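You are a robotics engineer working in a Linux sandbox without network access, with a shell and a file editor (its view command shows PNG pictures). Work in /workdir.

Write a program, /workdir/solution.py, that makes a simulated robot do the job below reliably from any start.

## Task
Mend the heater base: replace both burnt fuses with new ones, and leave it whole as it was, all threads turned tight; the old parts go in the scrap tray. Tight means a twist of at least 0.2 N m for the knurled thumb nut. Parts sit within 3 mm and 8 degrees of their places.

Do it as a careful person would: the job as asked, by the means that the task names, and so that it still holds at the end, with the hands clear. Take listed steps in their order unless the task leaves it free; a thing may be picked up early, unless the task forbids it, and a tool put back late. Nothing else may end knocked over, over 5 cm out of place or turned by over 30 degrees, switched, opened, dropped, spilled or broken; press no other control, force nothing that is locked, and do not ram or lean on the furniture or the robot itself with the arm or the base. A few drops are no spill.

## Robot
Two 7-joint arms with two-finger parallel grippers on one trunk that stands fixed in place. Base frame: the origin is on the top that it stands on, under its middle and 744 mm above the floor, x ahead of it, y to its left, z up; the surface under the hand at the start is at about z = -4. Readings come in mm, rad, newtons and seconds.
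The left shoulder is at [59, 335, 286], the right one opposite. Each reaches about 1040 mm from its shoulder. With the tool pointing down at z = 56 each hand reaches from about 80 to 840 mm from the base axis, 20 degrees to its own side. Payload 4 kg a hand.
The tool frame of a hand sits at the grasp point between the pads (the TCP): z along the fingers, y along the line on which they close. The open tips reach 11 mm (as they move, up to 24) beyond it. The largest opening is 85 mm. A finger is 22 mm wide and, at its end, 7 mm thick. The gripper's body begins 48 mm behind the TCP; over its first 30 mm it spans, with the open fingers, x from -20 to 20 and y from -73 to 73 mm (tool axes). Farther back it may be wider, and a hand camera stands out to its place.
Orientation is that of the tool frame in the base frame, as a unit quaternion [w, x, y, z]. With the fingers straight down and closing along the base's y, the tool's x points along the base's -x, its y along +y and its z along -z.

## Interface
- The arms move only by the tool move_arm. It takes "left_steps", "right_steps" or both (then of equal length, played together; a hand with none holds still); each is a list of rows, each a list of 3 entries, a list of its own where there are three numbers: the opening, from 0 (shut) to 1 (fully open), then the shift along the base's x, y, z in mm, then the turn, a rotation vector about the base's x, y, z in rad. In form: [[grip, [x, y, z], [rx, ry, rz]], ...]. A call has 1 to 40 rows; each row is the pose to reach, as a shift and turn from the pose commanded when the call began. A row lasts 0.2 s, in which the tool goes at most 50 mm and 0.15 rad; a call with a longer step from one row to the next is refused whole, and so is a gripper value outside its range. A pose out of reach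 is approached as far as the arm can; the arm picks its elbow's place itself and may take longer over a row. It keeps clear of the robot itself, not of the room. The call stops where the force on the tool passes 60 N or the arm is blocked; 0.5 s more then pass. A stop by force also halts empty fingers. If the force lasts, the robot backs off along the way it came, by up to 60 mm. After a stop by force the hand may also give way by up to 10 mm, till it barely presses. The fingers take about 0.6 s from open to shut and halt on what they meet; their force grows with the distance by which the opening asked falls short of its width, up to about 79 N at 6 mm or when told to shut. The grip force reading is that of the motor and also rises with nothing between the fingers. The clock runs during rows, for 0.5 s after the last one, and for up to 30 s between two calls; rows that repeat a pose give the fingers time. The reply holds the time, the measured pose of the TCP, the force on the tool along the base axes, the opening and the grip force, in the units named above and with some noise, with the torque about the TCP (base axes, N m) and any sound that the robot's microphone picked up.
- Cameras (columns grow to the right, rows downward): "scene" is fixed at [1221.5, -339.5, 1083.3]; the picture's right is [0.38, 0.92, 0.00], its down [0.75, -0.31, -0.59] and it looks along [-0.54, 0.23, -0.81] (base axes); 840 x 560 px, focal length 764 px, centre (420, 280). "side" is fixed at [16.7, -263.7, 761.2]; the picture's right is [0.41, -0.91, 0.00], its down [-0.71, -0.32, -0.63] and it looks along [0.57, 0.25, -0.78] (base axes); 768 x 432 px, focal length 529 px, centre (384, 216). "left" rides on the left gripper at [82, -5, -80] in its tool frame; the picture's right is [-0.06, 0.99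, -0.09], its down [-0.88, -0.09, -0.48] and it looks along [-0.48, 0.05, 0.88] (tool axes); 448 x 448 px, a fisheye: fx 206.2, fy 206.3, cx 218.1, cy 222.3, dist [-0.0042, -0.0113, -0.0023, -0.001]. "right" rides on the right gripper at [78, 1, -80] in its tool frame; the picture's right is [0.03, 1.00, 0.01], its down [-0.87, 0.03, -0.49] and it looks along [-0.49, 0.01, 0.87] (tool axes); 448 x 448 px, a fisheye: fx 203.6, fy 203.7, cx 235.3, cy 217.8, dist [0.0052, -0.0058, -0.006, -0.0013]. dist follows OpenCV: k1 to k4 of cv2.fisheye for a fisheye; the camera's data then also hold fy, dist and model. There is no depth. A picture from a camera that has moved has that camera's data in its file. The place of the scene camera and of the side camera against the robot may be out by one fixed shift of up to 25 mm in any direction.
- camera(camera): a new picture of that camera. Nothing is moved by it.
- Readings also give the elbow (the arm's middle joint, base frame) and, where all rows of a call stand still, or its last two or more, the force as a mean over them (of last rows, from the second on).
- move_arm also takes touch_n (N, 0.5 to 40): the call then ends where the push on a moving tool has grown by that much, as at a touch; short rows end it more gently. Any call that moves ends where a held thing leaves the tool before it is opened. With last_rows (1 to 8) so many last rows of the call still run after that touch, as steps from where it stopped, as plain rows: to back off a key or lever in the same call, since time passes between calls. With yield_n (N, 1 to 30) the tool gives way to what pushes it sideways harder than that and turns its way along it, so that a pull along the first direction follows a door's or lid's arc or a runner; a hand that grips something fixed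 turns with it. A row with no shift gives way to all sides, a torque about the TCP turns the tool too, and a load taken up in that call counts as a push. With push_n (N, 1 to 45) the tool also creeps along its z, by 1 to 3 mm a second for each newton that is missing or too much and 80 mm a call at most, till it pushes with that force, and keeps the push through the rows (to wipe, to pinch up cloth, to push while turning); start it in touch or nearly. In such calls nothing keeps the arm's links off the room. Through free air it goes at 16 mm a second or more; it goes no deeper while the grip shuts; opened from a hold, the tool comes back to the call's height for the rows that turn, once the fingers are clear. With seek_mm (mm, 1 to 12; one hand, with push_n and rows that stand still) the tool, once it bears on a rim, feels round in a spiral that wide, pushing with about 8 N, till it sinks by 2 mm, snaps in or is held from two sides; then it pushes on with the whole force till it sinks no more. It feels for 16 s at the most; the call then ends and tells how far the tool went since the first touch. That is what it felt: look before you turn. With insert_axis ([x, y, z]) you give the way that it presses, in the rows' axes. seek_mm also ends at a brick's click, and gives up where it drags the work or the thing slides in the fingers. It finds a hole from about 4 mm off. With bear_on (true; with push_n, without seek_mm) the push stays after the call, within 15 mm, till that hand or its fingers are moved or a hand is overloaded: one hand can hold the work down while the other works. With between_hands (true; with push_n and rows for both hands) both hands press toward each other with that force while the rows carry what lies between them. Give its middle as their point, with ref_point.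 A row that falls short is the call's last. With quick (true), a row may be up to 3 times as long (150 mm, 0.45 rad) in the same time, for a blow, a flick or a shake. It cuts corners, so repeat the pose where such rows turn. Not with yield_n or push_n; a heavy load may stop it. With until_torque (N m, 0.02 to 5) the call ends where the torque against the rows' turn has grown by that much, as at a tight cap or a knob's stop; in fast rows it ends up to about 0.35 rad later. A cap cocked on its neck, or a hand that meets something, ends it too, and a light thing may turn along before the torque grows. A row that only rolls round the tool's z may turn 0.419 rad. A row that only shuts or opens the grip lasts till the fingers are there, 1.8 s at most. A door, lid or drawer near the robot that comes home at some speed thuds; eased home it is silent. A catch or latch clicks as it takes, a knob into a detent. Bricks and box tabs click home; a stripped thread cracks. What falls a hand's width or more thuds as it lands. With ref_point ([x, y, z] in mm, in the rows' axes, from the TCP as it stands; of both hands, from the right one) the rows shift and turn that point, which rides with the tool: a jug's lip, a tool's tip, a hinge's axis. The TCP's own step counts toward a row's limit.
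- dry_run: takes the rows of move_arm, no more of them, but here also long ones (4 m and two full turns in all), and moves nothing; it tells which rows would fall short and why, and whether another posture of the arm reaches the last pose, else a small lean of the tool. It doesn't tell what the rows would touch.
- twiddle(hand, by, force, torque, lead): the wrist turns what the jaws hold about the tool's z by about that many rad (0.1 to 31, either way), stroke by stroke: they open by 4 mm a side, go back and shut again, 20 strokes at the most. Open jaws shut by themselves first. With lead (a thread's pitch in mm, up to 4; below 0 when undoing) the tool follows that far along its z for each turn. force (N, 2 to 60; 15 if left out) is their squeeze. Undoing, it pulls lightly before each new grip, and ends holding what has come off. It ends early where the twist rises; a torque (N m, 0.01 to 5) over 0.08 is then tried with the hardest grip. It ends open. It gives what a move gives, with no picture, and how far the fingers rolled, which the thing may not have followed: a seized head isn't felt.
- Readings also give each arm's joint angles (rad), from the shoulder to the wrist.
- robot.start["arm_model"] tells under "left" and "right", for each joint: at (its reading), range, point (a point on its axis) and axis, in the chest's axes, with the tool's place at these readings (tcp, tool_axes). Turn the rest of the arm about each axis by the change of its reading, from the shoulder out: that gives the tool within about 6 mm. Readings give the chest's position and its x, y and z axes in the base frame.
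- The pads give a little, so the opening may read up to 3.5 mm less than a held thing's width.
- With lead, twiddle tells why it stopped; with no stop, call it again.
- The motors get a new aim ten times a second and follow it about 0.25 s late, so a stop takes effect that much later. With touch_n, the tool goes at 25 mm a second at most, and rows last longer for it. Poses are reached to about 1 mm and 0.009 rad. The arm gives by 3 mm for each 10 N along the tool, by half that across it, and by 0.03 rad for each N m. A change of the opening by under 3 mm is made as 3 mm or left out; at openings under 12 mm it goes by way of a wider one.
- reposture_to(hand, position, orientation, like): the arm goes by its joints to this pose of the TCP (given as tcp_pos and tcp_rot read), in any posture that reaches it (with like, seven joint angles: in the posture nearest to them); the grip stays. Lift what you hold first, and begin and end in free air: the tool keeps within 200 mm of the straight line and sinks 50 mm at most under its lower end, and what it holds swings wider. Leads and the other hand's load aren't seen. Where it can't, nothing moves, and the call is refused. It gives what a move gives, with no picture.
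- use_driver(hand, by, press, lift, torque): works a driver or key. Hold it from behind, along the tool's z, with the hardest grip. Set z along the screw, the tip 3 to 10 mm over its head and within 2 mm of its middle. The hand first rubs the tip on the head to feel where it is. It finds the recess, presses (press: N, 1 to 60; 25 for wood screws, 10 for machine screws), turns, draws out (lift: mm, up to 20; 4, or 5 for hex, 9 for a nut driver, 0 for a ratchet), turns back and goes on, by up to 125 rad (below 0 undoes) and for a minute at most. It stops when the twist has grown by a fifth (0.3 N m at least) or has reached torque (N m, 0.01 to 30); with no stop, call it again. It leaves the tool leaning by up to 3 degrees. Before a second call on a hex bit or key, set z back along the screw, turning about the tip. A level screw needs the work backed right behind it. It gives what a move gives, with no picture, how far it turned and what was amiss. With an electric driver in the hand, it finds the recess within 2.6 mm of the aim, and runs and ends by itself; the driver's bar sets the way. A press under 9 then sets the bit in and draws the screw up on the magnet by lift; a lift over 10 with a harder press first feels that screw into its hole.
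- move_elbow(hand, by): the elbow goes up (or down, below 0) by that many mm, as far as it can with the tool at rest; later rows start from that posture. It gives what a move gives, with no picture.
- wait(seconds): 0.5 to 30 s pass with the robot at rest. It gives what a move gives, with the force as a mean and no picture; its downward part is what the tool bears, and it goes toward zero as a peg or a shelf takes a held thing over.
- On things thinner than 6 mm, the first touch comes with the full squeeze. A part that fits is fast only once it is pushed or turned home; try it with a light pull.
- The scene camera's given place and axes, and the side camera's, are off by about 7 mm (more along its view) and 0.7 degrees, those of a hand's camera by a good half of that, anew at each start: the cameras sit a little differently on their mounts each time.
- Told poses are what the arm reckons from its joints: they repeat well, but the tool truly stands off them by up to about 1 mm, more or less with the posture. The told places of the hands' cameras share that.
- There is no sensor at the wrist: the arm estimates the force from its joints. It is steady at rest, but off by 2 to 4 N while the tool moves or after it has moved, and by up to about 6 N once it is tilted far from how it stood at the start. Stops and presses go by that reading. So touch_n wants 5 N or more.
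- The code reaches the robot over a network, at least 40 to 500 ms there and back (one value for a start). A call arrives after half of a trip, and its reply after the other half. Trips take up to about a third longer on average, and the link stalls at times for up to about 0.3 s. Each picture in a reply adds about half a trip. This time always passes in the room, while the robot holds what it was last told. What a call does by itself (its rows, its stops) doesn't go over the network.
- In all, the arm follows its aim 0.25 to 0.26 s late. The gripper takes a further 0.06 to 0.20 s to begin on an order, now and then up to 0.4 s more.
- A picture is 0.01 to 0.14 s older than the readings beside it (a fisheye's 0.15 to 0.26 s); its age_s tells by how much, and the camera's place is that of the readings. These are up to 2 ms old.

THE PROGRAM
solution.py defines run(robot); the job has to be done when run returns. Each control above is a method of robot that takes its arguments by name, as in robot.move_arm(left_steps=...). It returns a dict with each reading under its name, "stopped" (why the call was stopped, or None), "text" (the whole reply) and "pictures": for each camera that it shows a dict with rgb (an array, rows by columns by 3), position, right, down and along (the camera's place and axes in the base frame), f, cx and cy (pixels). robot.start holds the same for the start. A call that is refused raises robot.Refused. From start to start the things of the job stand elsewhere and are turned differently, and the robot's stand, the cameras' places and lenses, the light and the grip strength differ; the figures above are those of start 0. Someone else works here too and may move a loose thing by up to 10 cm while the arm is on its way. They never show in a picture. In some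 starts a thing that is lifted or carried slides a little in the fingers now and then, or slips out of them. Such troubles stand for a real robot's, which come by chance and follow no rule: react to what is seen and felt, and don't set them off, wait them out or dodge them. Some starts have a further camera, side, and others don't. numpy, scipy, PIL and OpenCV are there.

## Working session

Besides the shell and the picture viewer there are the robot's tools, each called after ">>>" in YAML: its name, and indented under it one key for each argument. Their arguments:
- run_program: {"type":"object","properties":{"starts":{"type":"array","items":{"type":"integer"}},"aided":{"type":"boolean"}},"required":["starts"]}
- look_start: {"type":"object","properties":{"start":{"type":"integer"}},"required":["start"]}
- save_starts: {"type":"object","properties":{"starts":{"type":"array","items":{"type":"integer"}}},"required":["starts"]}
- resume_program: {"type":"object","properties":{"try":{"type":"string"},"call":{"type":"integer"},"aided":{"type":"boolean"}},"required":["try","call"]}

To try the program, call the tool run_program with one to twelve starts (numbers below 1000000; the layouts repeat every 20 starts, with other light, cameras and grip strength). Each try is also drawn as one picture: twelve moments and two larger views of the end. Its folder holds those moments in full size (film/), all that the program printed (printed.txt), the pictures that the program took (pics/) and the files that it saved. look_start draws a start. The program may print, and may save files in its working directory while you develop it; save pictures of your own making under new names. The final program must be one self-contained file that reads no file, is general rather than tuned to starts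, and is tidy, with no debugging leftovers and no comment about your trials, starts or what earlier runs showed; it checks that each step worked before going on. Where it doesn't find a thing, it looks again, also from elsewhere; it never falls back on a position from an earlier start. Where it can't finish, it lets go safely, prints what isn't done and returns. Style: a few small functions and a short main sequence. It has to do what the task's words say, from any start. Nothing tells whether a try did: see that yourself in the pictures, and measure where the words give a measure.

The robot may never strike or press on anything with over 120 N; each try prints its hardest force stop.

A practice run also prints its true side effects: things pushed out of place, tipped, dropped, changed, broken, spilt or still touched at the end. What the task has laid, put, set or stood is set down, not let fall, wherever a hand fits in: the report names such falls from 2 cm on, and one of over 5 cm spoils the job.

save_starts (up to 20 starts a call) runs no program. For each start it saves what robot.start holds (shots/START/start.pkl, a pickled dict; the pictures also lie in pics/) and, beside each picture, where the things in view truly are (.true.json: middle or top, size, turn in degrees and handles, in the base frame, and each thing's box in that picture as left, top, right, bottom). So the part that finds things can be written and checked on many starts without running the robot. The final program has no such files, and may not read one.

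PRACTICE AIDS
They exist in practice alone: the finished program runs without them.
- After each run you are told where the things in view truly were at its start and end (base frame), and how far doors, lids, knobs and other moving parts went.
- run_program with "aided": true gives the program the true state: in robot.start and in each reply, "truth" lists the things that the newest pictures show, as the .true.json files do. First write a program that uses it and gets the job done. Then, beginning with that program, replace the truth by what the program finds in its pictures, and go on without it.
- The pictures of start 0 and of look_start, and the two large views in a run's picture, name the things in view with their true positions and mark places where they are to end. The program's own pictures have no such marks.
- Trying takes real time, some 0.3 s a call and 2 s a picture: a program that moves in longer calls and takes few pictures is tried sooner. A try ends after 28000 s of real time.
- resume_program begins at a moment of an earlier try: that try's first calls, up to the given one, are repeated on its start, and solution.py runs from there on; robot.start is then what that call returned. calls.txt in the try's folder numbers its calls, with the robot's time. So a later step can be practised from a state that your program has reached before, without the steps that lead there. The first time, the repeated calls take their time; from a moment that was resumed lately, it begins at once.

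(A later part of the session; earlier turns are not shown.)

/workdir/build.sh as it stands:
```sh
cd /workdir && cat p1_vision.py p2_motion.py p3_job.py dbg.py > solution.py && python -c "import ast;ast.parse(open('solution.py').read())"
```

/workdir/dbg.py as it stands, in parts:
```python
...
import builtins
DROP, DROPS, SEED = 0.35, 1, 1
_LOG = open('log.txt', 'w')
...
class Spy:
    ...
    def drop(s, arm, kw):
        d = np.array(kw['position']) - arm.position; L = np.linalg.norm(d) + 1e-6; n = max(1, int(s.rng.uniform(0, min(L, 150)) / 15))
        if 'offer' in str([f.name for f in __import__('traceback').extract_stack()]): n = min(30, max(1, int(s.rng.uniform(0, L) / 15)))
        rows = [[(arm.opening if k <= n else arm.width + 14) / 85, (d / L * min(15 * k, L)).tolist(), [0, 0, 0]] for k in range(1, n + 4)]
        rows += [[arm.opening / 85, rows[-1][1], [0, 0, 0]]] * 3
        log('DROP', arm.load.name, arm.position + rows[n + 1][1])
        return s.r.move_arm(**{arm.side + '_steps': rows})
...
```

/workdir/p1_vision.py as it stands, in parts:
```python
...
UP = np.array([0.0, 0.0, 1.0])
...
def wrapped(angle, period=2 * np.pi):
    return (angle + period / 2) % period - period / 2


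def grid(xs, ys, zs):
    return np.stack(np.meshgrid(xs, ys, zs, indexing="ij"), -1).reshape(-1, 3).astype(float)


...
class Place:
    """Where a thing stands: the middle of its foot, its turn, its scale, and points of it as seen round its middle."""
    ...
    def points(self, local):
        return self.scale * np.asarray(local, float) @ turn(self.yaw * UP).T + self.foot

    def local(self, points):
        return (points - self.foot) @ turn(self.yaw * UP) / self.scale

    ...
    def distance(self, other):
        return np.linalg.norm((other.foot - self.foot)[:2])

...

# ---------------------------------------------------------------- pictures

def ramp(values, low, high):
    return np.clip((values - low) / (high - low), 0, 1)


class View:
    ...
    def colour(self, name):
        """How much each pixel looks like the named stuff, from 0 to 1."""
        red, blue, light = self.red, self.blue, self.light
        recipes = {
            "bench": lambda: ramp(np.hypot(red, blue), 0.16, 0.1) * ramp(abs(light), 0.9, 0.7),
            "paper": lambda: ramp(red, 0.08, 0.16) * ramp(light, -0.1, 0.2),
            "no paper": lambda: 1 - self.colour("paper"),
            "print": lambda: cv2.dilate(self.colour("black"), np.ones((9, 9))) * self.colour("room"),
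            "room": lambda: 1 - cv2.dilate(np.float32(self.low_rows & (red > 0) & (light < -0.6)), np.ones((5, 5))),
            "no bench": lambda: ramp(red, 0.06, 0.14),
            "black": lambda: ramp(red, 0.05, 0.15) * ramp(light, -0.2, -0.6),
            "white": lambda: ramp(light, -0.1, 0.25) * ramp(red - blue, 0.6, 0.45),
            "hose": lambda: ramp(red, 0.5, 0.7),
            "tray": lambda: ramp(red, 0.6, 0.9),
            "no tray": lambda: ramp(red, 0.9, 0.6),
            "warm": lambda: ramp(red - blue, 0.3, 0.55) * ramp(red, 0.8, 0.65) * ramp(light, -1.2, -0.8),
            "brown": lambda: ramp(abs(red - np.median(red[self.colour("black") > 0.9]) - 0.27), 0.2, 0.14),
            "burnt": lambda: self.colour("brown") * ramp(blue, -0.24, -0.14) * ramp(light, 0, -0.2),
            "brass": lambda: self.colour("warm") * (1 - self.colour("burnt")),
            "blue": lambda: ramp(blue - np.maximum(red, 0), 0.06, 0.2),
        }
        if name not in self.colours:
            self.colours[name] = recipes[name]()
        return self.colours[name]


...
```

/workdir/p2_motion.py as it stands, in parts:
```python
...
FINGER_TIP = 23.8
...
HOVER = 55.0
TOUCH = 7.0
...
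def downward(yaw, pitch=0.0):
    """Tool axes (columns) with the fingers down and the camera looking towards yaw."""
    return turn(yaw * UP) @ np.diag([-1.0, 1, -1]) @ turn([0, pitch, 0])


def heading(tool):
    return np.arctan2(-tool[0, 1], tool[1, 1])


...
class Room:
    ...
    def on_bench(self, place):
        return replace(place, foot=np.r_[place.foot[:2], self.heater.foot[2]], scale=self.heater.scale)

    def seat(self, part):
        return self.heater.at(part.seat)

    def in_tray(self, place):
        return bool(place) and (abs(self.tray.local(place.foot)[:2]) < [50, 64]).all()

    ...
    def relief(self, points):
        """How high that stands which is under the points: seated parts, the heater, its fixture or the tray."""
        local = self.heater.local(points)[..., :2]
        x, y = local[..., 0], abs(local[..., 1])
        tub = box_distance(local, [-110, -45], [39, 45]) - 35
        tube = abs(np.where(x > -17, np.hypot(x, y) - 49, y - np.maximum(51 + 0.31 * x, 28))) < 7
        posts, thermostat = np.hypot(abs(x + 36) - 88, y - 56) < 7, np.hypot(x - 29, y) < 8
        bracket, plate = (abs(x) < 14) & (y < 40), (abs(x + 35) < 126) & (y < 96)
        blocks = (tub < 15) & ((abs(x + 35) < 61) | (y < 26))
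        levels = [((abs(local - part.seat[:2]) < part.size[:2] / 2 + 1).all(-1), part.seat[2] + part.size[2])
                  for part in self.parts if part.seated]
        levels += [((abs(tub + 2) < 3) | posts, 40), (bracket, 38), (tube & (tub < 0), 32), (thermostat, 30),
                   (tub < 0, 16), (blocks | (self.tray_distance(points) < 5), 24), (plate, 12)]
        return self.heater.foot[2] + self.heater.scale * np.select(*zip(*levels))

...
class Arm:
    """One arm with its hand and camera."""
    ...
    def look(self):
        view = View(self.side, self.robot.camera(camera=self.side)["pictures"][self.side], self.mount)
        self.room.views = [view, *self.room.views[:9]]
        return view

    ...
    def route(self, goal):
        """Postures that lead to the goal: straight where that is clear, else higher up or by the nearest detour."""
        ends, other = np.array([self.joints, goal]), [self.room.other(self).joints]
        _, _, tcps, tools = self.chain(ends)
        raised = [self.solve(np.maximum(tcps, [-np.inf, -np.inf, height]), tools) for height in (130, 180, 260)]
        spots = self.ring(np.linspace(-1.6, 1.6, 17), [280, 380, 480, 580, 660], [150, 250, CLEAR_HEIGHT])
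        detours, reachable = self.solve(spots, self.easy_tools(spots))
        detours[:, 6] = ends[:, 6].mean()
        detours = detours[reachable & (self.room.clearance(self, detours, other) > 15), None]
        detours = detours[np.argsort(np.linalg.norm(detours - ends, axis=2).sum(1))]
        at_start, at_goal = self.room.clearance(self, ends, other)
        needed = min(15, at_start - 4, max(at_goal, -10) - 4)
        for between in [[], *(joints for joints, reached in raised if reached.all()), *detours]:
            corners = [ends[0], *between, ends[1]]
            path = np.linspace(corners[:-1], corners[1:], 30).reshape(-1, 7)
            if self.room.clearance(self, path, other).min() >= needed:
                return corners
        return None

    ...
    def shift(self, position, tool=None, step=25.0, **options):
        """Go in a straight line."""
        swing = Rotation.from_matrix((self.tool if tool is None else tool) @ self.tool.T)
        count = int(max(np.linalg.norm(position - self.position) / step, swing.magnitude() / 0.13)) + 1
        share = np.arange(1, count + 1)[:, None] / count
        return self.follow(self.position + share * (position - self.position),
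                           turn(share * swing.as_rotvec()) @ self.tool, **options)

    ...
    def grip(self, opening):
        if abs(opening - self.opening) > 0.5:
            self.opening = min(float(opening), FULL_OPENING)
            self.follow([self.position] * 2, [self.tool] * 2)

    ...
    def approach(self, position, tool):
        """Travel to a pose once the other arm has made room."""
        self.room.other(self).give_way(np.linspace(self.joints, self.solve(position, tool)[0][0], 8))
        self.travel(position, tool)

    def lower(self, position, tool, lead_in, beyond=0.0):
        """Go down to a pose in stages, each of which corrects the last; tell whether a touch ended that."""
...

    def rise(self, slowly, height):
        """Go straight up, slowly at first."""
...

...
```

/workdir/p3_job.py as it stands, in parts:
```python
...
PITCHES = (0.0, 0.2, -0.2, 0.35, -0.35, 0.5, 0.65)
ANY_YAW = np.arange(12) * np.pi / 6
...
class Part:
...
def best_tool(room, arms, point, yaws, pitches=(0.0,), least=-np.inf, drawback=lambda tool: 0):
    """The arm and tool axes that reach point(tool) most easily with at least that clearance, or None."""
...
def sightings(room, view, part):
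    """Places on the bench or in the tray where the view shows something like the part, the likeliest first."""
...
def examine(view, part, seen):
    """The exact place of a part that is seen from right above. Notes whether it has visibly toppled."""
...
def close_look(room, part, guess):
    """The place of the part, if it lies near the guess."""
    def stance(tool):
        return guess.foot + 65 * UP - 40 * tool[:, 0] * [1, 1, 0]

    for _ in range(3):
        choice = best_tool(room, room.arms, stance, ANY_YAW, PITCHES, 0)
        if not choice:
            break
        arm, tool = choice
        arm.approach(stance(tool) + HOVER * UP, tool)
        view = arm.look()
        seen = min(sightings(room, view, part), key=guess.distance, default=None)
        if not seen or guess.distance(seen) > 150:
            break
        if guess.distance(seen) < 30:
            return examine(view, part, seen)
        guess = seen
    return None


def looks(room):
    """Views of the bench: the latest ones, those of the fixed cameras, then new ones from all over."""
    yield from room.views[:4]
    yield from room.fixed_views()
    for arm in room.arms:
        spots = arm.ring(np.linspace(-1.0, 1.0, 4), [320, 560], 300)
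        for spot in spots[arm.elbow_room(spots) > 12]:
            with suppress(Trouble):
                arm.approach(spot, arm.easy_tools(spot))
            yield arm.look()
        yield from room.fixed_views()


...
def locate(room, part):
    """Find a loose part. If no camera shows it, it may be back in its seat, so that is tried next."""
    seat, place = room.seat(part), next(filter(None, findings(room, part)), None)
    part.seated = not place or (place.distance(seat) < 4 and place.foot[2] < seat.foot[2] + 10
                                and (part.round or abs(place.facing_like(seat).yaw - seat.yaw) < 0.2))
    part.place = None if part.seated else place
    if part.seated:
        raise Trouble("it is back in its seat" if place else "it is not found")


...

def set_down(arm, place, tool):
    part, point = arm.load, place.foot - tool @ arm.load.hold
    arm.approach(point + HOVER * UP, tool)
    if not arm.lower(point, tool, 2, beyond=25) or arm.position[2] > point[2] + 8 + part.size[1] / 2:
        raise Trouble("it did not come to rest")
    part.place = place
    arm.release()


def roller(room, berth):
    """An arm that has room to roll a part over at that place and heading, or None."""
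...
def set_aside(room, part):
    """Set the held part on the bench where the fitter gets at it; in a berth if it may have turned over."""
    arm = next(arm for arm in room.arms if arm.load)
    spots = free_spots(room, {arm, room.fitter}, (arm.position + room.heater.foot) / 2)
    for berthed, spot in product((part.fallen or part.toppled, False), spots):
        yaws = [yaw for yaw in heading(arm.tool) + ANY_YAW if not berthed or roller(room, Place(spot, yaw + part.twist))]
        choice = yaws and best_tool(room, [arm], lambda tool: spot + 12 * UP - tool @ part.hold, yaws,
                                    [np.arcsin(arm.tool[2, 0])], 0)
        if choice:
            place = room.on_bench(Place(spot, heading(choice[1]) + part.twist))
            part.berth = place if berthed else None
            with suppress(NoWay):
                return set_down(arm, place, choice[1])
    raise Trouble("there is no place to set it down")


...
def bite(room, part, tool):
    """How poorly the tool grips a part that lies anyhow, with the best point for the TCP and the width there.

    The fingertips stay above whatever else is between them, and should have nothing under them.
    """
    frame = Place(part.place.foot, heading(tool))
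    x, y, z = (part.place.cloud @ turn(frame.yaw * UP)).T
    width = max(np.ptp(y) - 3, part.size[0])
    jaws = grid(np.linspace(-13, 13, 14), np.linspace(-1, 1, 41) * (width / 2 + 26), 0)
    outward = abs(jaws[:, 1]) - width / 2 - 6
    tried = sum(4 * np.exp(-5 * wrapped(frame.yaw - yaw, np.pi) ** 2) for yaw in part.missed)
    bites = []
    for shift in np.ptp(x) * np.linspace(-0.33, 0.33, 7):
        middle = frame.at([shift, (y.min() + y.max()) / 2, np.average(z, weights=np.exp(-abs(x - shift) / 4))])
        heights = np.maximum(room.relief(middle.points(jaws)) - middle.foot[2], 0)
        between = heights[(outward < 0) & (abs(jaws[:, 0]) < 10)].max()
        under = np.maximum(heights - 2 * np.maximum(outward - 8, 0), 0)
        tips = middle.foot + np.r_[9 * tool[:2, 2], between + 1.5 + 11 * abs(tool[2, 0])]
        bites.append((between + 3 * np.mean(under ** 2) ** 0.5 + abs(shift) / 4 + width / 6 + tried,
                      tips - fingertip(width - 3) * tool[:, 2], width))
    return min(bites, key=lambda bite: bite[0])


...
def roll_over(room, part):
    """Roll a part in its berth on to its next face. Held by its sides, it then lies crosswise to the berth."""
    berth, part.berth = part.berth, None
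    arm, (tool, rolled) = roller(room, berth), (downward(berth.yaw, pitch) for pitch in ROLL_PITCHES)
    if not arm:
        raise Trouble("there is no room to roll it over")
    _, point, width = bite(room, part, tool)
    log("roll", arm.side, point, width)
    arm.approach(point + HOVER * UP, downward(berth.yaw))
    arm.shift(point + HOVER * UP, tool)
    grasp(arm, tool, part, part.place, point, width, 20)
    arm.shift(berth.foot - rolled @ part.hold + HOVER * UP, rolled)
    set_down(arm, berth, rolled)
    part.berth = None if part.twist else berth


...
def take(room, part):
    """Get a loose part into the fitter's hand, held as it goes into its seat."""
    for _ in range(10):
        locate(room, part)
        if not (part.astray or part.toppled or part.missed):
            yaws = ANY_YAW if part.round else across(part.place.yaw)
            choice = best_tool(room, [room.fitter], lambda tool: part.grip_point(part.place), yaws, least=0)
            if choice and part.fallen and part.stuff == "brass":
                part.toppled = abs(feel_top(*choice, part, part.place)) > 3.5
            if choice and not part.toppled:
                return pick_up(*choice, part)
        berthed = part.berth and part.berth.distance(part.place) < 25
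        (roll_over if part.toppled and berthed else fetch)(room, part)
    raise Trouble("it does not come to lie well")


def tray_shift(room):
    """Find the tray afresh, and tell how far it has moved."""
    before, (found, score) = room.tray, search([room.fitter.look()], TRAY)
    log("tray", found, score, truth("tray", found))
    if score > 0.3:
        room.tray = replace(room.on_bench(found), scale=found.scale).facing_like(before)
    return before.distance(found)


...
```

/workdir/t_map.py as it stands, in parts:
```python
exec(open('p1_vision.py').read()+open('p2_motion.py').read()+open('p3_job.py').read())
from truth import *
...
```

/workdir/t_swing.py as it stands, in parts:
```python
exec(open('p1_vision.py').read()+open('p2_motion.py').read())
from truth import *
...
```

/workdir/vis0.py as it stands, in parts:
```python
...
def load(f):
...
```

View /workdir/tmp/a.png

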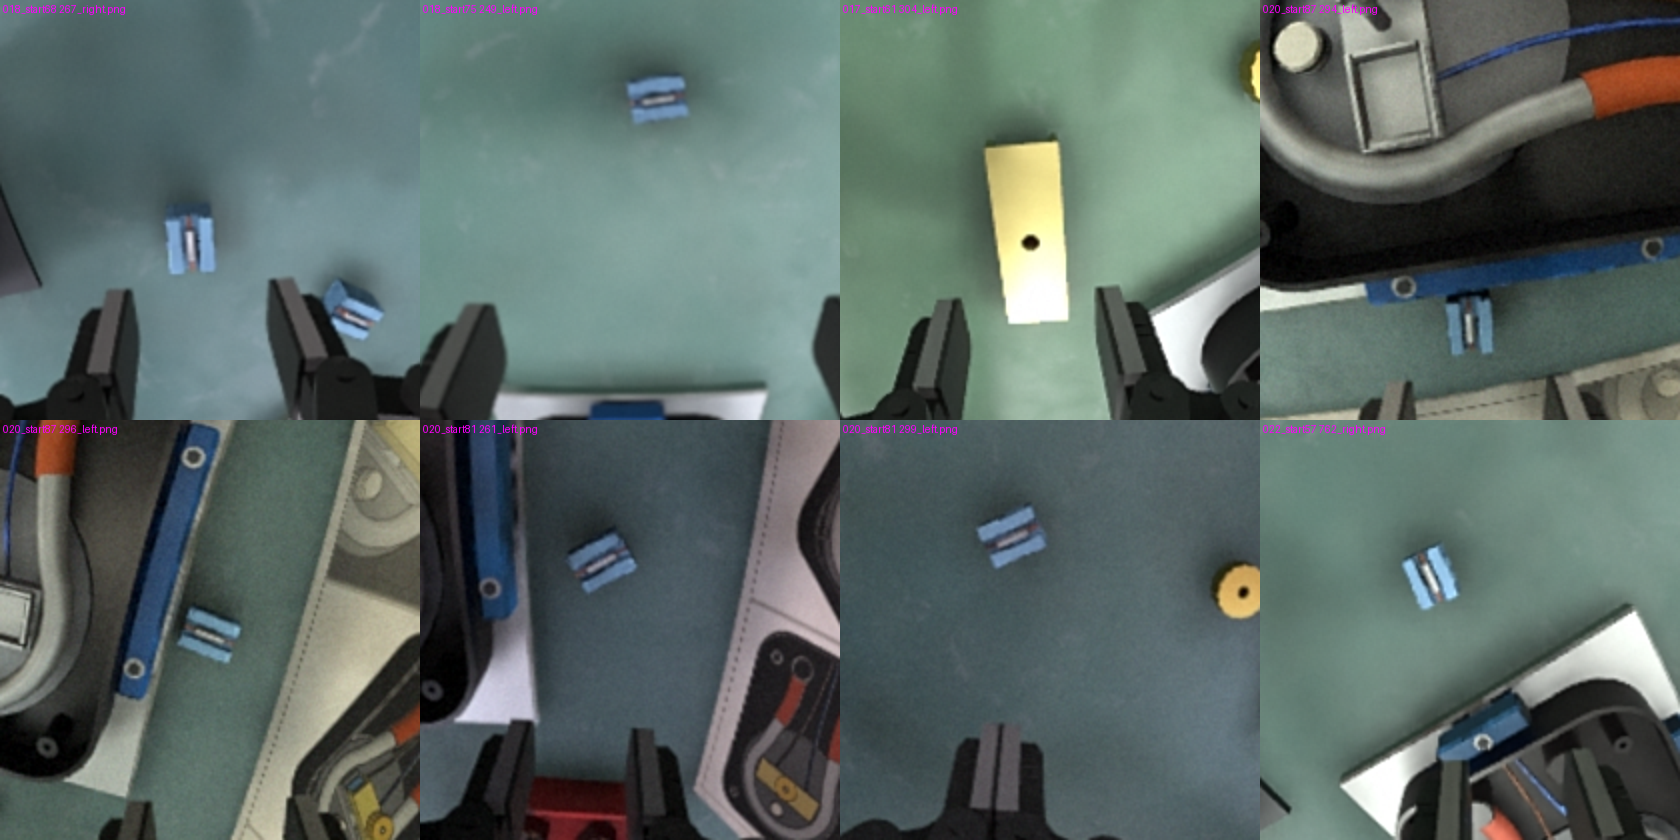

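```bash
cd /workdir && cat > ed.py <<'EOF'
def sub(path, old, new):
    s = open(path).read()
    assert s.count(old) == 1, (path, old, s.count(old))
    open(path, 'w').write(s.replace(old, new))
def between(path, a, b, new):
    s = open(path).read(); i = s.index(a); j = s.index(b, i)
    open(path, 'w').write(s[:i] + new + s[j:])
V, M, P = 'p1_vision.py', 'p2_motion.py', 'p3_job.py'
EOF
python - <<'EOF'
from ed import *
sub(V, '''            "blue": lambda: ramp(blue - np.maximum(red, 0), 0.06, 0.2),
''', '''            "blue": lambda: np.maximum(ramp(blue - np.maximum(red, 0), 0.06, 0.2), self.colour("glaring blue")),
            "glaring blue": lambda: ramp(self.rgb[..., 2], 220, 240) * ramp(red, 0.16, 0.08),
''')
sub(M, '[50, 64]).all()', '[44, 58]).all()')
sub(M, '''        for between in [[], *(joints for joints, reached in raised if reached.all()), *detours]:
''', '''        lifts = [joints for joints, reached in raised if reached.all()]
        lifted_detours = [[first, *detour, last] for first, last in lifts[-1:] for detour in detours]
        for between in [[], *lifts, *detours, *lifted_detours]:
''')
sub(M, '''        posts, thermostat = np.hypot(abs(x + 36) - 88, y - 56) < 7, np.hypot(x - 29, y) < 8
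        bracket, plate = (abs(x) < 14) & (y < 40), (abs(x + 35) < 126) & (y < 96)
''', '''        posts = (np.hypot(abs(x + 36) - 88, y - 56) < 7) | (np.hypot(x + 122, y - 28) < 11)
        bracket, plate = (abs(x) < 14) & (y < 40), (abs(x + 35) < 126) & (y < 96)
        thermostat = np.hypot(x - 29, y) < 8
''')
between(P, '''    for _ in range(3):
        choice = best_tool(room, room.arms, stance''', 'def looks', '''    yaws = ANY_YAW
    for _ in range(3):
        choice = best_tool(room, room.arms, stance, yaws, PITCHES, 0)
        if not choice:
            break
        arm, tool = choice
        arm.approach(stance(tool) + HOVER * UP, tool)
        view = arm.look()
        seen = min(sightings(room, view, part), key=guess.distance, default=None)
        if not seen or guess.distance(seen) > 150:
            yaws = heading(tool) + ANY_YAW[3:10]
        elif guess.distance(seen) < 30:
            return examine(view, part, seen)
        else:
            guess = seen
    return None


''')
sub(P, '"""The place of the part, if it lies near the guess."""', '"""The place of the part, if it lies near the guess. Where it doesn\'t show, look from another side."""')
between(P, '''    part.seated = not place or (place''', '''    part.place = None if part.seated''', '''    part.seated = not place or (place.distance(seat) < 5 and place.foot[2] < seat.foot[2] + 10 and not part.missed)
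''')
sub(P, 'for shift in np.ptp(x) * np.linspace(-0.33, 0.33, 7):', 'for shift in (np.ptp(x) / 4 + 6) * np.linspace(-1, 1, 9):')
sub(P, 'np.r_[9 * tool[:2, 2], between', 'np.r_[9 * part.round * tool[:2, 2], between')
sub(P, '''def set_down(arm, place, tool):
    part, point = arm.load, place.foot - tool @ arm.load.hold
    arm.approach(point + HOVER * UP, tool)
''', '''def set_down(arm, place, tool, go=Arm.approach):
    part, point = arm.load, place.foot - tool @ arm.load.hold
    go(arm, point + HOVER * UP, tool)
''')
sub(P, '''    arm.shift(berth.foot - rolled @ part.hold + HOVER * UP, rolled)
    set_down(arm, berth, rolled)
    part.berth = None if part.twist else berth
''', '''    set_down(arm, berth, rolled, Arm.shift)
    part.berth = None if part.twist else berth
    arm.shift(berth.foot + (30 + HOVER) * UP, downward(berth.yaw))


def rake(room, part):
    """Set the shut fingers on a part in a nook of the heater, and draw it to where the tube leaves most room."""
    def hindrance(tool):
        return room.relief(Place(top, heading(tool)).points(grid(range(-12, 13, 3), range(-8, 9, 2), 0))).mean()

    top = part.place.points(part.size[2] * UP) + FINGER_TIP * UP
    x, y, _ = room.heater.local(top)
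    goal = room.heater.points([-50, 0, 0] if np.hypot(max(x, 0), y) < 45 else [-80, np.copysign(56, y), 0])
    choice = best_tool(room, room.arms, lambda tool: top, ANY_YAW, drawback=hindrance)
    if choice:
        arm, tool = choice
        arm.grip(0)
        arm.approach(top + HOVER * UP, tool)
        if arm.lower(top, tool, 10, beyond=12):
            arm.shift(arm.position - 1.5 * UP)
            arm.shift(np.r_[goal[:2], arm.position[2]], step=3, touch_n=1.5 * TOUCH)
        arm.rise(5, HOVER)
''')
sub(P, '''    for _ in range(10):
        locate(room, part)
''', '''    if part.astray and part.missed and part.place:
        rake(room, part)
    for _ in range(10):
        locate(room, part)
''')
EOF
grep -n "facing_like" p1_vision.py p3_job.py; awk 'length>120{print FILENAME": "FNR}' p1_vision.py p2_motion.py p3_job.py
```

```text
p1_vision.py:75:    def facing_like(self, other):
p3_job.py:377:        room.tray = replace(room.on_bench(found), scale=found.scale).facing_like(before)
p3_job.py: 222
p3_job.py: 289
```

```bash
cd /workdir && python - <<'EOF'
from ed import *
between(V, '''
    def facing_like''', '''

# ---------------------------------------------------------------- pictures''', '')
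sub(P, 'room.tray = replace(room.on_bench(found), scale=found.scale).facing_like(before)', 'room.tray = Place(room.on_bench(found).foot, before.yaw + wrapped(found.yaw - before.yaw, np.pi), found.scale)')
sub(P, '''        yaws = [yaw for yaw in heading(arm.tool) + ANY_YAW if not berthed or roller(room, Place(spot, yaw + part.twist))]
''', '''        yaws = [yaw for yaw in heading(arm.tool) + ANY_YAW
                if not berthed or roller(room, Place(spot, yaw + part.twist))]
''')
sub('dbg.py', 'min(L, 150)', 'min(L, 60)')
between('dbg.py', "        if 'offer' in str(", "        rows = [[(arm", "")
sub('dbg.py', "DROP, DROPS, SEED = 0.35, 1, 1", "DROP, DROPS, SEED = 0.5, 1, 2")
EOF
sed -n 66,80p p1_vision.py; sh build.sh && timeout 500 python t_mock.py $(seq -f '%g:2' 0 19)
```

```text
    def local(self, points):
        return (points - self.foot) @ turn(self.yaw * UP) / self.scale

    def at(self, local):
        return replace(self, foot=self.points(local))

    def distance(self, other):
        return np.linalg.norm((other.foot - self.foot)[:2])


# ---------------------------------------------------------------- pictures

def ramp(values, low, high):
    return np.clip((values - low) / (high - low), 0, 1)

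0:2    r calls 255 carry 2259 worst   1@83 
1:2    l calls 250 carry 2661 worst   1@123 
2:2    l calls 277 carry 3024 worst   1@89 
3:2    r calls 232 carry 1942 worst   2@115 
4:2    r calls 233 carry 1838 worst   1@81 
5:2    r calls 282 carry 3623 worst   2@124 
6:2    r calls 239 carry 2374 worst   2@152 
7:2    l calls 247 carry 2451 worst   2@130 
8:2    l calls 273 carry 2519 worst  -1@93 
9:2    l calls 237 carry 2092 worst  -3@68 
10:2   r calls 231 carry 2361 worst   1@81 
11:2   r calls 238 carry 2256 worst  -1@87 
12:2   r calls 232 carry 2220 worst   2@174 
13:2   l calls 237 carry 2325 worst  -1@118 
14:2   r calls 258 carry 2640 worst   0@127 
15:2   r calls 276 carry 4008 worst  -2@121 
16:2   l calls 255 carry 2143 worst  -7@108 
17:2   r calls 223 carry 2062 worst   1@108 
18:2   l calls 230 carry 2019 worst   2@70 
19:2   r calls 267 carry 4077 worst   2@108 
```

```bash
cd /workdir && ls && wc -l p1_vision.py p2_motion.py p3_job.py dbg.py solution.py
```

```text
build.sh
data.py
dbg.py
e1.py
e2.py
e3.py
e4.py
e5.py
e6.py
ed.py
explib.py
old018
old020
p1_vision.py
p2_motion.py
p3_job.py
p3_old.py
pic.py
pics
runlib.py
runs
sheet.py
short.py
shots
solution.py
start0
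t_blob.py
t_cal.py
t_col.py
t_dims.py
t_glare.py
t_groove.py
t_leaf.py
t_lift.py
t_map.py
t_mock.py
t_mock_extra.py
t_model.py
t_nut.py
t_ortho.py
t_route.py
t_survey.py
t_swing.py
t_sym.py
t_tone.py
tmp
truth.py
vis0.py
   352 p1_vision.py
   329 p2_motion.py
   606 p3_job.py
    53 dbg.py
  1340 solution.py
  2680 total
```

```bash
cd /workdir && cat p1_vision.py
```

```text
"""Replace both burnt fuses of the heater base and close it up again.

Lengths are in mm and angles in rad. The sizes of the heater's parts are nominal; the scale that
applies is measured. The heater's own frame has its origin on the bench under the stud, x towards
the bend of the tube and y along the clamp bar.
"""
from contextlib import suppress
from dataclasses import dataclass, replace
from itertools import chain, product

import cv2
import numpy as np
from scipy import ndimage
from scipy.optimize import minimize
from scipy.spatial import ConvexHull
from scipy.spatial.transform import Rotation

UP = np.array([0.0, 0.0, 1.0])
HANDS = ("left", "right")


class Trouble(Exception):
    """A step that did not work."""


class NoWay(Trouble):
    """A move that the arm can't make."""


# ---------------------------------------------------------------- geometry

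def turn(vector):
    return Rotation.from_rotvec(vector).as_matrix()


def wrapped(angle, period=2 * np.pi):
    return (angle + period / 2) % period - period / 2


def grid(xs, ys, zs):
    return np.stack(np.meshgrid(xs, ys, zs, indexing="ij"), -1).reshape(-1, 3).astype(float)


def field(cell):
    """Rows and columns of points on the bench, over all that the arms reach."""
    xs, ys = np.arange(-200, 1100, cell), np.arange(-900, 900, cell)
    return grid(xs, ys, 0).reshape(len(xs), len(ys), 3)


def circle(radius, z, count=24):
    angles = np.arange(count) * 2 * np.pi / count
    return np.c_[radius * np.cos(angles), radius * np.sin(angles), np.full(count, z)]


@dataclass
class Place:
    """Where a thing stands: the middle of its foot, its turn, its scale, and points of it as seen round its middle."""
    foot: np.ndarray
    yaw: float = 0.0
    scale: float = 1.0
    cloud: np.ndarray = None

    def points(self, local):
        return self.scale * np.asarray(local, float) @ turn(self.yaw * UP).T + self.foot

    def local(self, points):
        return (points - self.foot) @ turn(self.yaw * UP) / self.scale

    def at(self, local):
        return replace(self, foot=self.points(local))

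    def distance(self, other):
        return np.linalg.norm((other.foot - self.foot)[:2])


# ---------------------------------------------------------------- pictures

def ramp(values, low, high):
    return np.clip((values - low) / (high - low), 0, 1)


class View:
    """A picture with its camera. Colours are reckoned against that of the bench top."""

    def __init__(self, name, picture, mount=np.zeros(6)):
        self.on_hand = name in HANDS
        self.mount = mount
        self.colours = {}
        self.position = np.array(picture["position"], float)
        self.axes = np.array([picture[key] for key in ("right", "down", "along")], float)
        self.focal = np.array([picture["f"], picture.get("fy", picture["f"])])
        self.centre = np.array([picture["cx"], picture["cy"]])
        self.fisheye = np.r_[1, picture["dist"]] if picture.get("model") == "fisheye" else None
        self.rgb = cv2.GaussianBlur(np.float32(picture["rgb"]), (0, 0), 0.7)
        logs = np.log(self.rgb + 8)
        tones = np.dstack([logs[..., 0] - logs[..., 1], logs[..., 2] - logs[..., 1], logs[..., 1]])
        self.low_rows = self.on_hand & (np.arange(len(logs))[:, None] > picture["cy"] + 20)
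        self.red, self.blue, self.light = np.moveaxis(tones - self.bench_tone(tones), 2, 0).copy()

    def bench_tone(self, tones):
        reach = min(450, 1.2 * self.position[2])
        steps = np.linspace(-reach, reach, 70)
        spots = grid(steps, steps, 0) + ([*self.position[:2], 0] if self.on_hand else [400, 0, 0])
        seen = np.stack([self.sample(tones[..., k], spots) for k in range(3)], 1)
        green = seen[(seen[:, 0] < -0.08) & (seen[:, 0] > -0.55) & (seen[:, 1] < 0.16) & (seen[:, 2] > 4)]
        return np.float32(np.median(green, 0) if len(green) > 20 else [-0.23, -0.1, 4.8])

    def project(self, points, mount=None):
        """Pixels of points; those outside the field of view get a pixel off the picture."""
        mount = self.mount if mount is None else mount
        rays = ((points - self.position) @ self.axes.T + mount[:3]) @ turn(mount[3:]).T
        across = np.hypot(rays[..., 0], rays[..., 1]) + 1e-9
        angle = np.arctan2(across, rays[..., 2])
        bent = np.tan(angle) if self.fisheye is None else angle * np.polyval(self.fisheye[::-1], angle ** 2)
        pixels = self.centre + self.focal * rays[..., :2] * (bent / across)[..., None]
        return np.where((angle < 1.05)[..., None], pixels, -99.0)

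    def sample(self, image, points):
        pixels = self.project(points)
        return ndimage.map_coordinates(image, [pixels[..., 1], pixels[..., 0]], order=1)

    def shows(self, stuff, points):
        return self.sample(self.colour(stuff), points)

    def colour(self, name):
        """How much each pixel looks like the named stuff, from 0 to 1."""
        red, blue, light = self.red, self.blue, self.light
        recipes = {
            "bench": lambda: ramp(np.hypot(red, blue), 0.16, 0.1) * ramp(abs(light), 0.9, 0.7),
            "paper": lambda: ramp(red, 0.08, 0.16) * ramp(light, -0.1, 0.2),
            "no paper": lambda: 1 - self.colour("paper"),
            "print": lambda: cv2.dilate(self.colour("black"), np.ones((9, 9))) * self.colour("room"),
            "room": lambda: 1 - cv2.dilate(np.float32(self.low_rows & (red > 0) & (light < -0.6)), np.ones((5, 5))),
            "no bench": lambda: ramp(red, 0.06, 0.14),
            "black": lambda: ramp(red, 0.05, 0.15) * ramp(light, -0.2, -0.6),
            "white": lambda: ramp(light, -0.1, 0.25) * ramp(red - blue, 0.6, 0.45),
            "hose": lambda: ramp(red, 0.5, 0.7),
            "tray": lambda: ramp(red, 0.6, 0.9),
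            "no tray": lambda: ramp(red, 0.9, 0.6),
            "warm": lambda: ramp(red - blue, 0.3, 0.55) * ramp(red, 0.8, 0.65) * ramp(light, -1.2, -0.8),
            "brown": lambda: ramp(abs(red - np.median(red[self.colour("black") > 0.9]) - 0.27), 0.2, 0.14),
            "burnt": lambda: self.colour("brown") * ramp(blue, -0.24, -0.14) * ramp(light, 0, -0.2),
            "brass": lambda: self.colour("warm") * (1 - self.colour("burnt")),
            "blue": lambda: np.maximum(ramp(blue - np.maximum(red, 0), 0.06, 0.2), self.colour("glaring blue")),
            "glaring blue": lambda: ramp(self.rgb[..., 2], 220, 240) * ramp(red, 0.16, 0.08),
        }
        if name not in self.colours:
            self.colours[name] = recipes[name]()
        return self.colours[name]


# ---------------------------------------------------------------- the large things

LEAFLET_HALF, LEAFLET_HEIGHT, LEAFLET_DEPTH, LEAFLET_LEAN = 210, 265, 192, 0.466


def on_leaflet(xs, z):
    return grid(xs, LEAFLET_LEAN * z, z)


# A pattern lists (stuff, level sets of points that show it, least credit).
ACROSS_LEAFLET = np.linspace(-195, 195, 14)
LEAFLET = [
    ("no bench", [on_leaflet(ACROSS_LEAFLET, z) for z in (12, 90, 170, 250)], 0.0),
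    ("paper", [on_leaflet(ACROSS_LEAFLET, z) for z in (12, 90, 170, 250)], 0.1),
    ("no paper", [on_leaflet([-235, 235], z) for z in (30, 120, 210)] + [on_leaflet([-150, 0, 150], 295)], 0.0),
    ("bench", [grid(ACROSS_LEAFLET, -18, 0)], 0.1),
    ("print", [on_leaflet([-155, -115], 168), on_leaflet([-20, 20, 100, 170], 58)], 0.15),
]
HEATER = [
    ("hose", [np.r_[grid([-106, -94], [-27, 27], 25), grid([-82, -70], [-31, 31], 25)]], 0.05),
    ("brass", [grid([-7, 7], np.linspace(-31, 31, 6), 48)], 0.2),
    ("black", [np.r_[grid(np.linspace(-115, 45, 7), [-74, 74], 35), grid([-139, 69], [-45, 0, 45], 35)]], 0.05),
    ("blue", [np.r_[grid([-60, -35, -10], [-88, 88], 20), grid([-153, 83], [-14, 14], 20)]], 0.5),
]
TRAY = [
    ("tray", [grid(np.linspace(-46, 46, 5), np.linspace(-60, 60, 6), 25)], 0.0),
    ("no tray", [np.r_[grid([-66, 66], np.linspace(-60, 60, 5), 25), grid([-40, 0, 40], [-82, 82], 25)]], 0.0),
]
CELL = 8
FIELD = field(CELL)


def pattern_map(view, pattern, yaws):
    """How well the pattern fits the view, for each turn and each cell of the field."""
    scores = np.ones((len(yaws), *FIELD.shape[:2]), np.float32)
    rows, columns = FIELD.shape[:2]
    for stuff, levels, credit in pattern:
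        image, total = view.colour(stuff), np.zeros_like(scores)
        for points in levels:
            flat = np.pad(cv2.blur(view.sample(image, FIELD + points[0, 2] * UP), (2, 2)), 40)
            for k, yaw in enumerate(yaws):
                for i, j, _ in np.rint(points @ turn(yaw * UP).T / CELL).astype(int) + 40:
                    total[k] += flat[i:i + rows, j:j + columns]
        scores *= (credit + total / sum(map(len, levels))) / (1 + credit)
    return scores


def refine(views, pattern, place):
    """The place near the given one at which the pattern fits best, and how well it fits there."""
    clear = [view.colour("room") for view in views]
    images = [[cv2.GaussianBlur(view.colour(stuff), (0, 0), 2) * seen for view, seen in zip(views, clear)]
              for stuff, _, _ in pattern]

    def moved(change):
        scale = np.clip(place.scale + change[3] / 200, 0.88, 1.14)
        return Place(place.foot + [*change[:2], 0], place.yaw + change[2] / 100, scale)

    def total(layers, points):
        return sum(view.sample(layer, points).sum() for view, layer in zip(views, layers))

    def misfit(change):
        fit = -1.0
        for layers, (_, levels, credit) in zip(images, pattern):
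            points = moved(change).points(np.vstack(levels))
            fit *= (credit + total(layers, points) / (total(clear, points) + 0.1 * len(points))) / (1 + credit)
        return fit

    best = minimize(misfit, np.zeros(4), method="Nelder-Mead",
                    options={"initial_simplex": 10 * np.eye(5, 4) - 2, "xatol": 0.3, "fatol": 1e-3})
    return moved(best.x), -best.fun


def search(views, pattern, facing=None):
    """The best place for a pattern and its score. Hand cameras have the last word: they are placed better."""
    yaws = np.radians(np.arange(0, 360, 6))
    maps = [pattern_map(view, pattern, yaws) for view in views]
    total = sum(scores if view.on_hand else 0.2 * scores + 0.8 * ndimage.maximum_filter(scores, (1, 7, 7))
                for view, scores in zip(views, maps))
    if facing is not None:
        ahead = facing - FIELD
        total *= np.sin(yaws[:, None, None] - np.arctan2(ahead[..., 1], ahead[..., 0])) > 0.5
    best = np.unravel_index(total.argmax(), total.shape)
    near = [view for view, scores in zip(views, maps) if view.on_hand and scores[best] > 0.1]
    return refine(near or views, pattern, Place(FIELD[best[1:]], yaws[best[0]]))[0], total[best]


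# ---------------------------------------------------------------- fitting outlines

def trace(view, corners, stuff, reach, mount):
    """Seek the edge of the stuff within reach (pixels) of a convex solid's outline.

    Gives the outline points that have one (as weights on the corners), their outward normals,
    the edge's pixels, and how many points were tried.
    """
    rays = corners - view.position
    ring = ConvexHull(rays[:, :2] / rays[:, 2:]).vertices
    ring = np.r_[ring, ring[0]]
    run_up = np.r_[0, np.linalg.norm(np.diff(corners[ring], axis=0), axis=1).cumsum()]
    stations = np.linspace(0, run_up[-1], int(5 * run_up[-1] ** 0.5), endpoint=False) + 0.7
    weights, ahead = (np.stack([np.interp(stations + lead, run_up, ring == k) for k in range(len(corners))], 1)
                      for lead in (0, 0.05))
    pixels = view.project(weights @ corners, mount)
    normals = (view.project(ahead @ corners, mount) - pixels) @ [[0, 1], [-1, 0]]
    normals /= np.linalg.norm(normals, axis=1, keepdims=True) + 1e-9
    offsets = np.arange(-reach - 3, reach + 3.1, 0.5)
    spots = np.moveaxis(pixels[:, None] + offsets[:, None] * normals[:, None], 2, 0)[::-1]
    colours = np.stack([ndimage.map_coordinates(view.rgb[..., k], spots, order=1) for k in range(3)], 2)
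    slope = np.linalg.norm(ndimage.gaussian_filter1d(colours ** 1.5, 1.2, axis=1, order=1), axis=2)
    likeness = ndimage.map_coordinates(view.colour(stuff), spots, order=1, cval=np.nan)
    drop = np.nan_to_num(likeness[:, :-12] - likeness[:, 12:])
    rows, best = np.arange(len(pixels)), (slope[:, 6:-6] * (drop > 0.4)).argmax(1)
    before, peak, after = (slope[rows, best + k] for k in (5, 6, 7))
    found = (drop[rows, best] > 0.4) & (peak > before) & (peak >= after)
    offset = offsets[best + 6] + 0.25 * (before - after) / np.minimum(before + after - 2 * peak, -1e-6)
    return weights[found], normals[found], (pixels + offset[:, None] * normals)[found], len(pixels)


def fit_outlines(views, model, spread, reaches):
    """Fit the values of a model, which gives (corners, stuff) of solids and the camera's mount, to views.

    The values start from zero and are expected within spread. Gives them, and for each solid the
    share of its outline that then lies on an edge.
    """
    def gaps(values):
        solids, mount = model(values)
        return [np.concatenate([((view.project(weights @ corners, mount) - pixels) * normals).sum(1)
                                for view, (weights, normals, pixels, _) in zip(views, row)])
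                for (corners, _), row in zip(solids, traces)]

    values = np.zeros(len(spread))
    for reach in reaches:
        solids, mount = model(values)
        traces = [[trace(view, corners, stuff, reach, mount) for view in views] for corners, stuff in solids]
        gap, step = np.concatenate(gaps(values)), np.zeros(len(values))
        slopes = np.stack([(np.concatenate(gaps(values + nudge / 100)) - gap) * 100 for nudge in np.diag(spread)], 1)
        for _ in range(20):
            trusted = slopes.T / (1 + ((gap + slopes @ step) * 5 / reach) ** 2)
            step = np.linalg.solve(trusted @ slopes + np.eye(len(step)), -trusted @ gap - values / spread)
        values = values + step * spread
    return values, [(abs(gap) < 1).sum() / sum(t[3] for t in row) for gap, row in zip(gaps(values), traces)]


ROUND = circle(35.5, 40, 32) @ turn(np.pi / 32 * UP)
RIM = ROUND + np.sign(ROUND) * [74.5, 44.6, 0] - [35.2, 0, 0]
HOSE = np.vstack([circle(7.6, 0, 16)[:, [2, 0, 1]] @ turn(-bend * UP) + centre
                  for bend, centre in ((0, [-112, 27.7, 25.6]), (0, [-82, 28.8, 27]), (0.2, [-61.6, 32.5, 28.3]))])
HEATER_BODY = [(RIM, "black"), (circle(7.8, 30.2) + [29.3, 0, 0], "white"),
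               *((piece * [1, side, 1], "hose") for piece in (HOSE[:32], HOSE[16:]) for side in (-1, 1))]
BAR_PLATE = grid([-12.2, 12.2], [-37.6, 37.6], [50, 53])


def calibrate(views, heater):
    """The closed heater's place and scale, and the error in the camera's mount, from views all round it."""
    def moved(values):
        return Place(heater.foot + [*values[:2], 0], heater.yaw + values[2], heater.scale + values[3])

    def model(values):
        bar = Place(np.r_[values[10:12], 0], values[12]).points(BAR_PLATE)
        return [(moved(values).points(points), stuff) for points, stuff in HEATER_BODY + [(bar, "brass")]], values[4:10]

    spread = np.array([8, 8, 0.04, 0.05, 5, 5, 8, 0.008, 0.008, 0.008, 1, 1, 0.03])
    values, shares = fit_outlines(views, model, spread, [14, 10, 8, 5, 3, 3])
    if np.mean(shares) < 0.4:
        raise Trouble("the heater is not seen clearly")
    return moved(values), values[4:10]


def align(view, solids, place, reaches):
    """The place near the given one at which the solids fit the view, and the share of their outlines that fits."""
    def moved(values):
        return replace(place, foot=place.foot + [*values[:2], 0], yaw=place.yaw + values[2])

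    def model(values):
        return [(moved(values).points(points), stuff) for points, stuff in solids], view.mount

    values, shares = fit_outlines([view], model, np.array([5, 5, 0.3]), reaches)
    return moved(values), np.mean(shares)


def cloud_place(points):
    """The middle of points, turned so that x lies the way in which they spread least."""
    across = np.linalg.eigh(np.cov(points[:, :2].T))[1][:, 0]
    return Place(points.mean(0), np.arctan2(across[1], across[0]), cloud=points - points.mean(0))


def patches(view, stuff, height, distance):
    """Patches of the stuff as they would lie at that height: (place, area, share of bench or tray round it).

    What lies on or behind a large thing, whose distance from points is given, is left out.
    """
    spots = field(2.5) + height * UP
    found = view.shows(stuff, spots) > 0.45
    rays = (view.position - spots[found]) / (view.position[2] - height)
    found[found] = distance(spots[found] + np.geomspace(4, 250, 16)[:, None, None] * rays - 4 * rays).min(0) > 2
    labels, _ = ndimage.label(ndimage.binary_opening(ndimage.binary_closing(found, iterations=2), np.ones((3, 3))))
    for label, window in enumerate(ndimage.find_objects(labels), 1):
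        points = spots[window][labels[window] == label]
        if len(points) > 20:
            place = cloud_place(points)
            ring = place.points(circle(np.linalg.norm(points - place.foot, axis=1).max() + 8, 0))
            yield place, len(points) * 2.5 ** 2, (view.shows("bench", ring) + view.shows("tray", ring)).mean()
```

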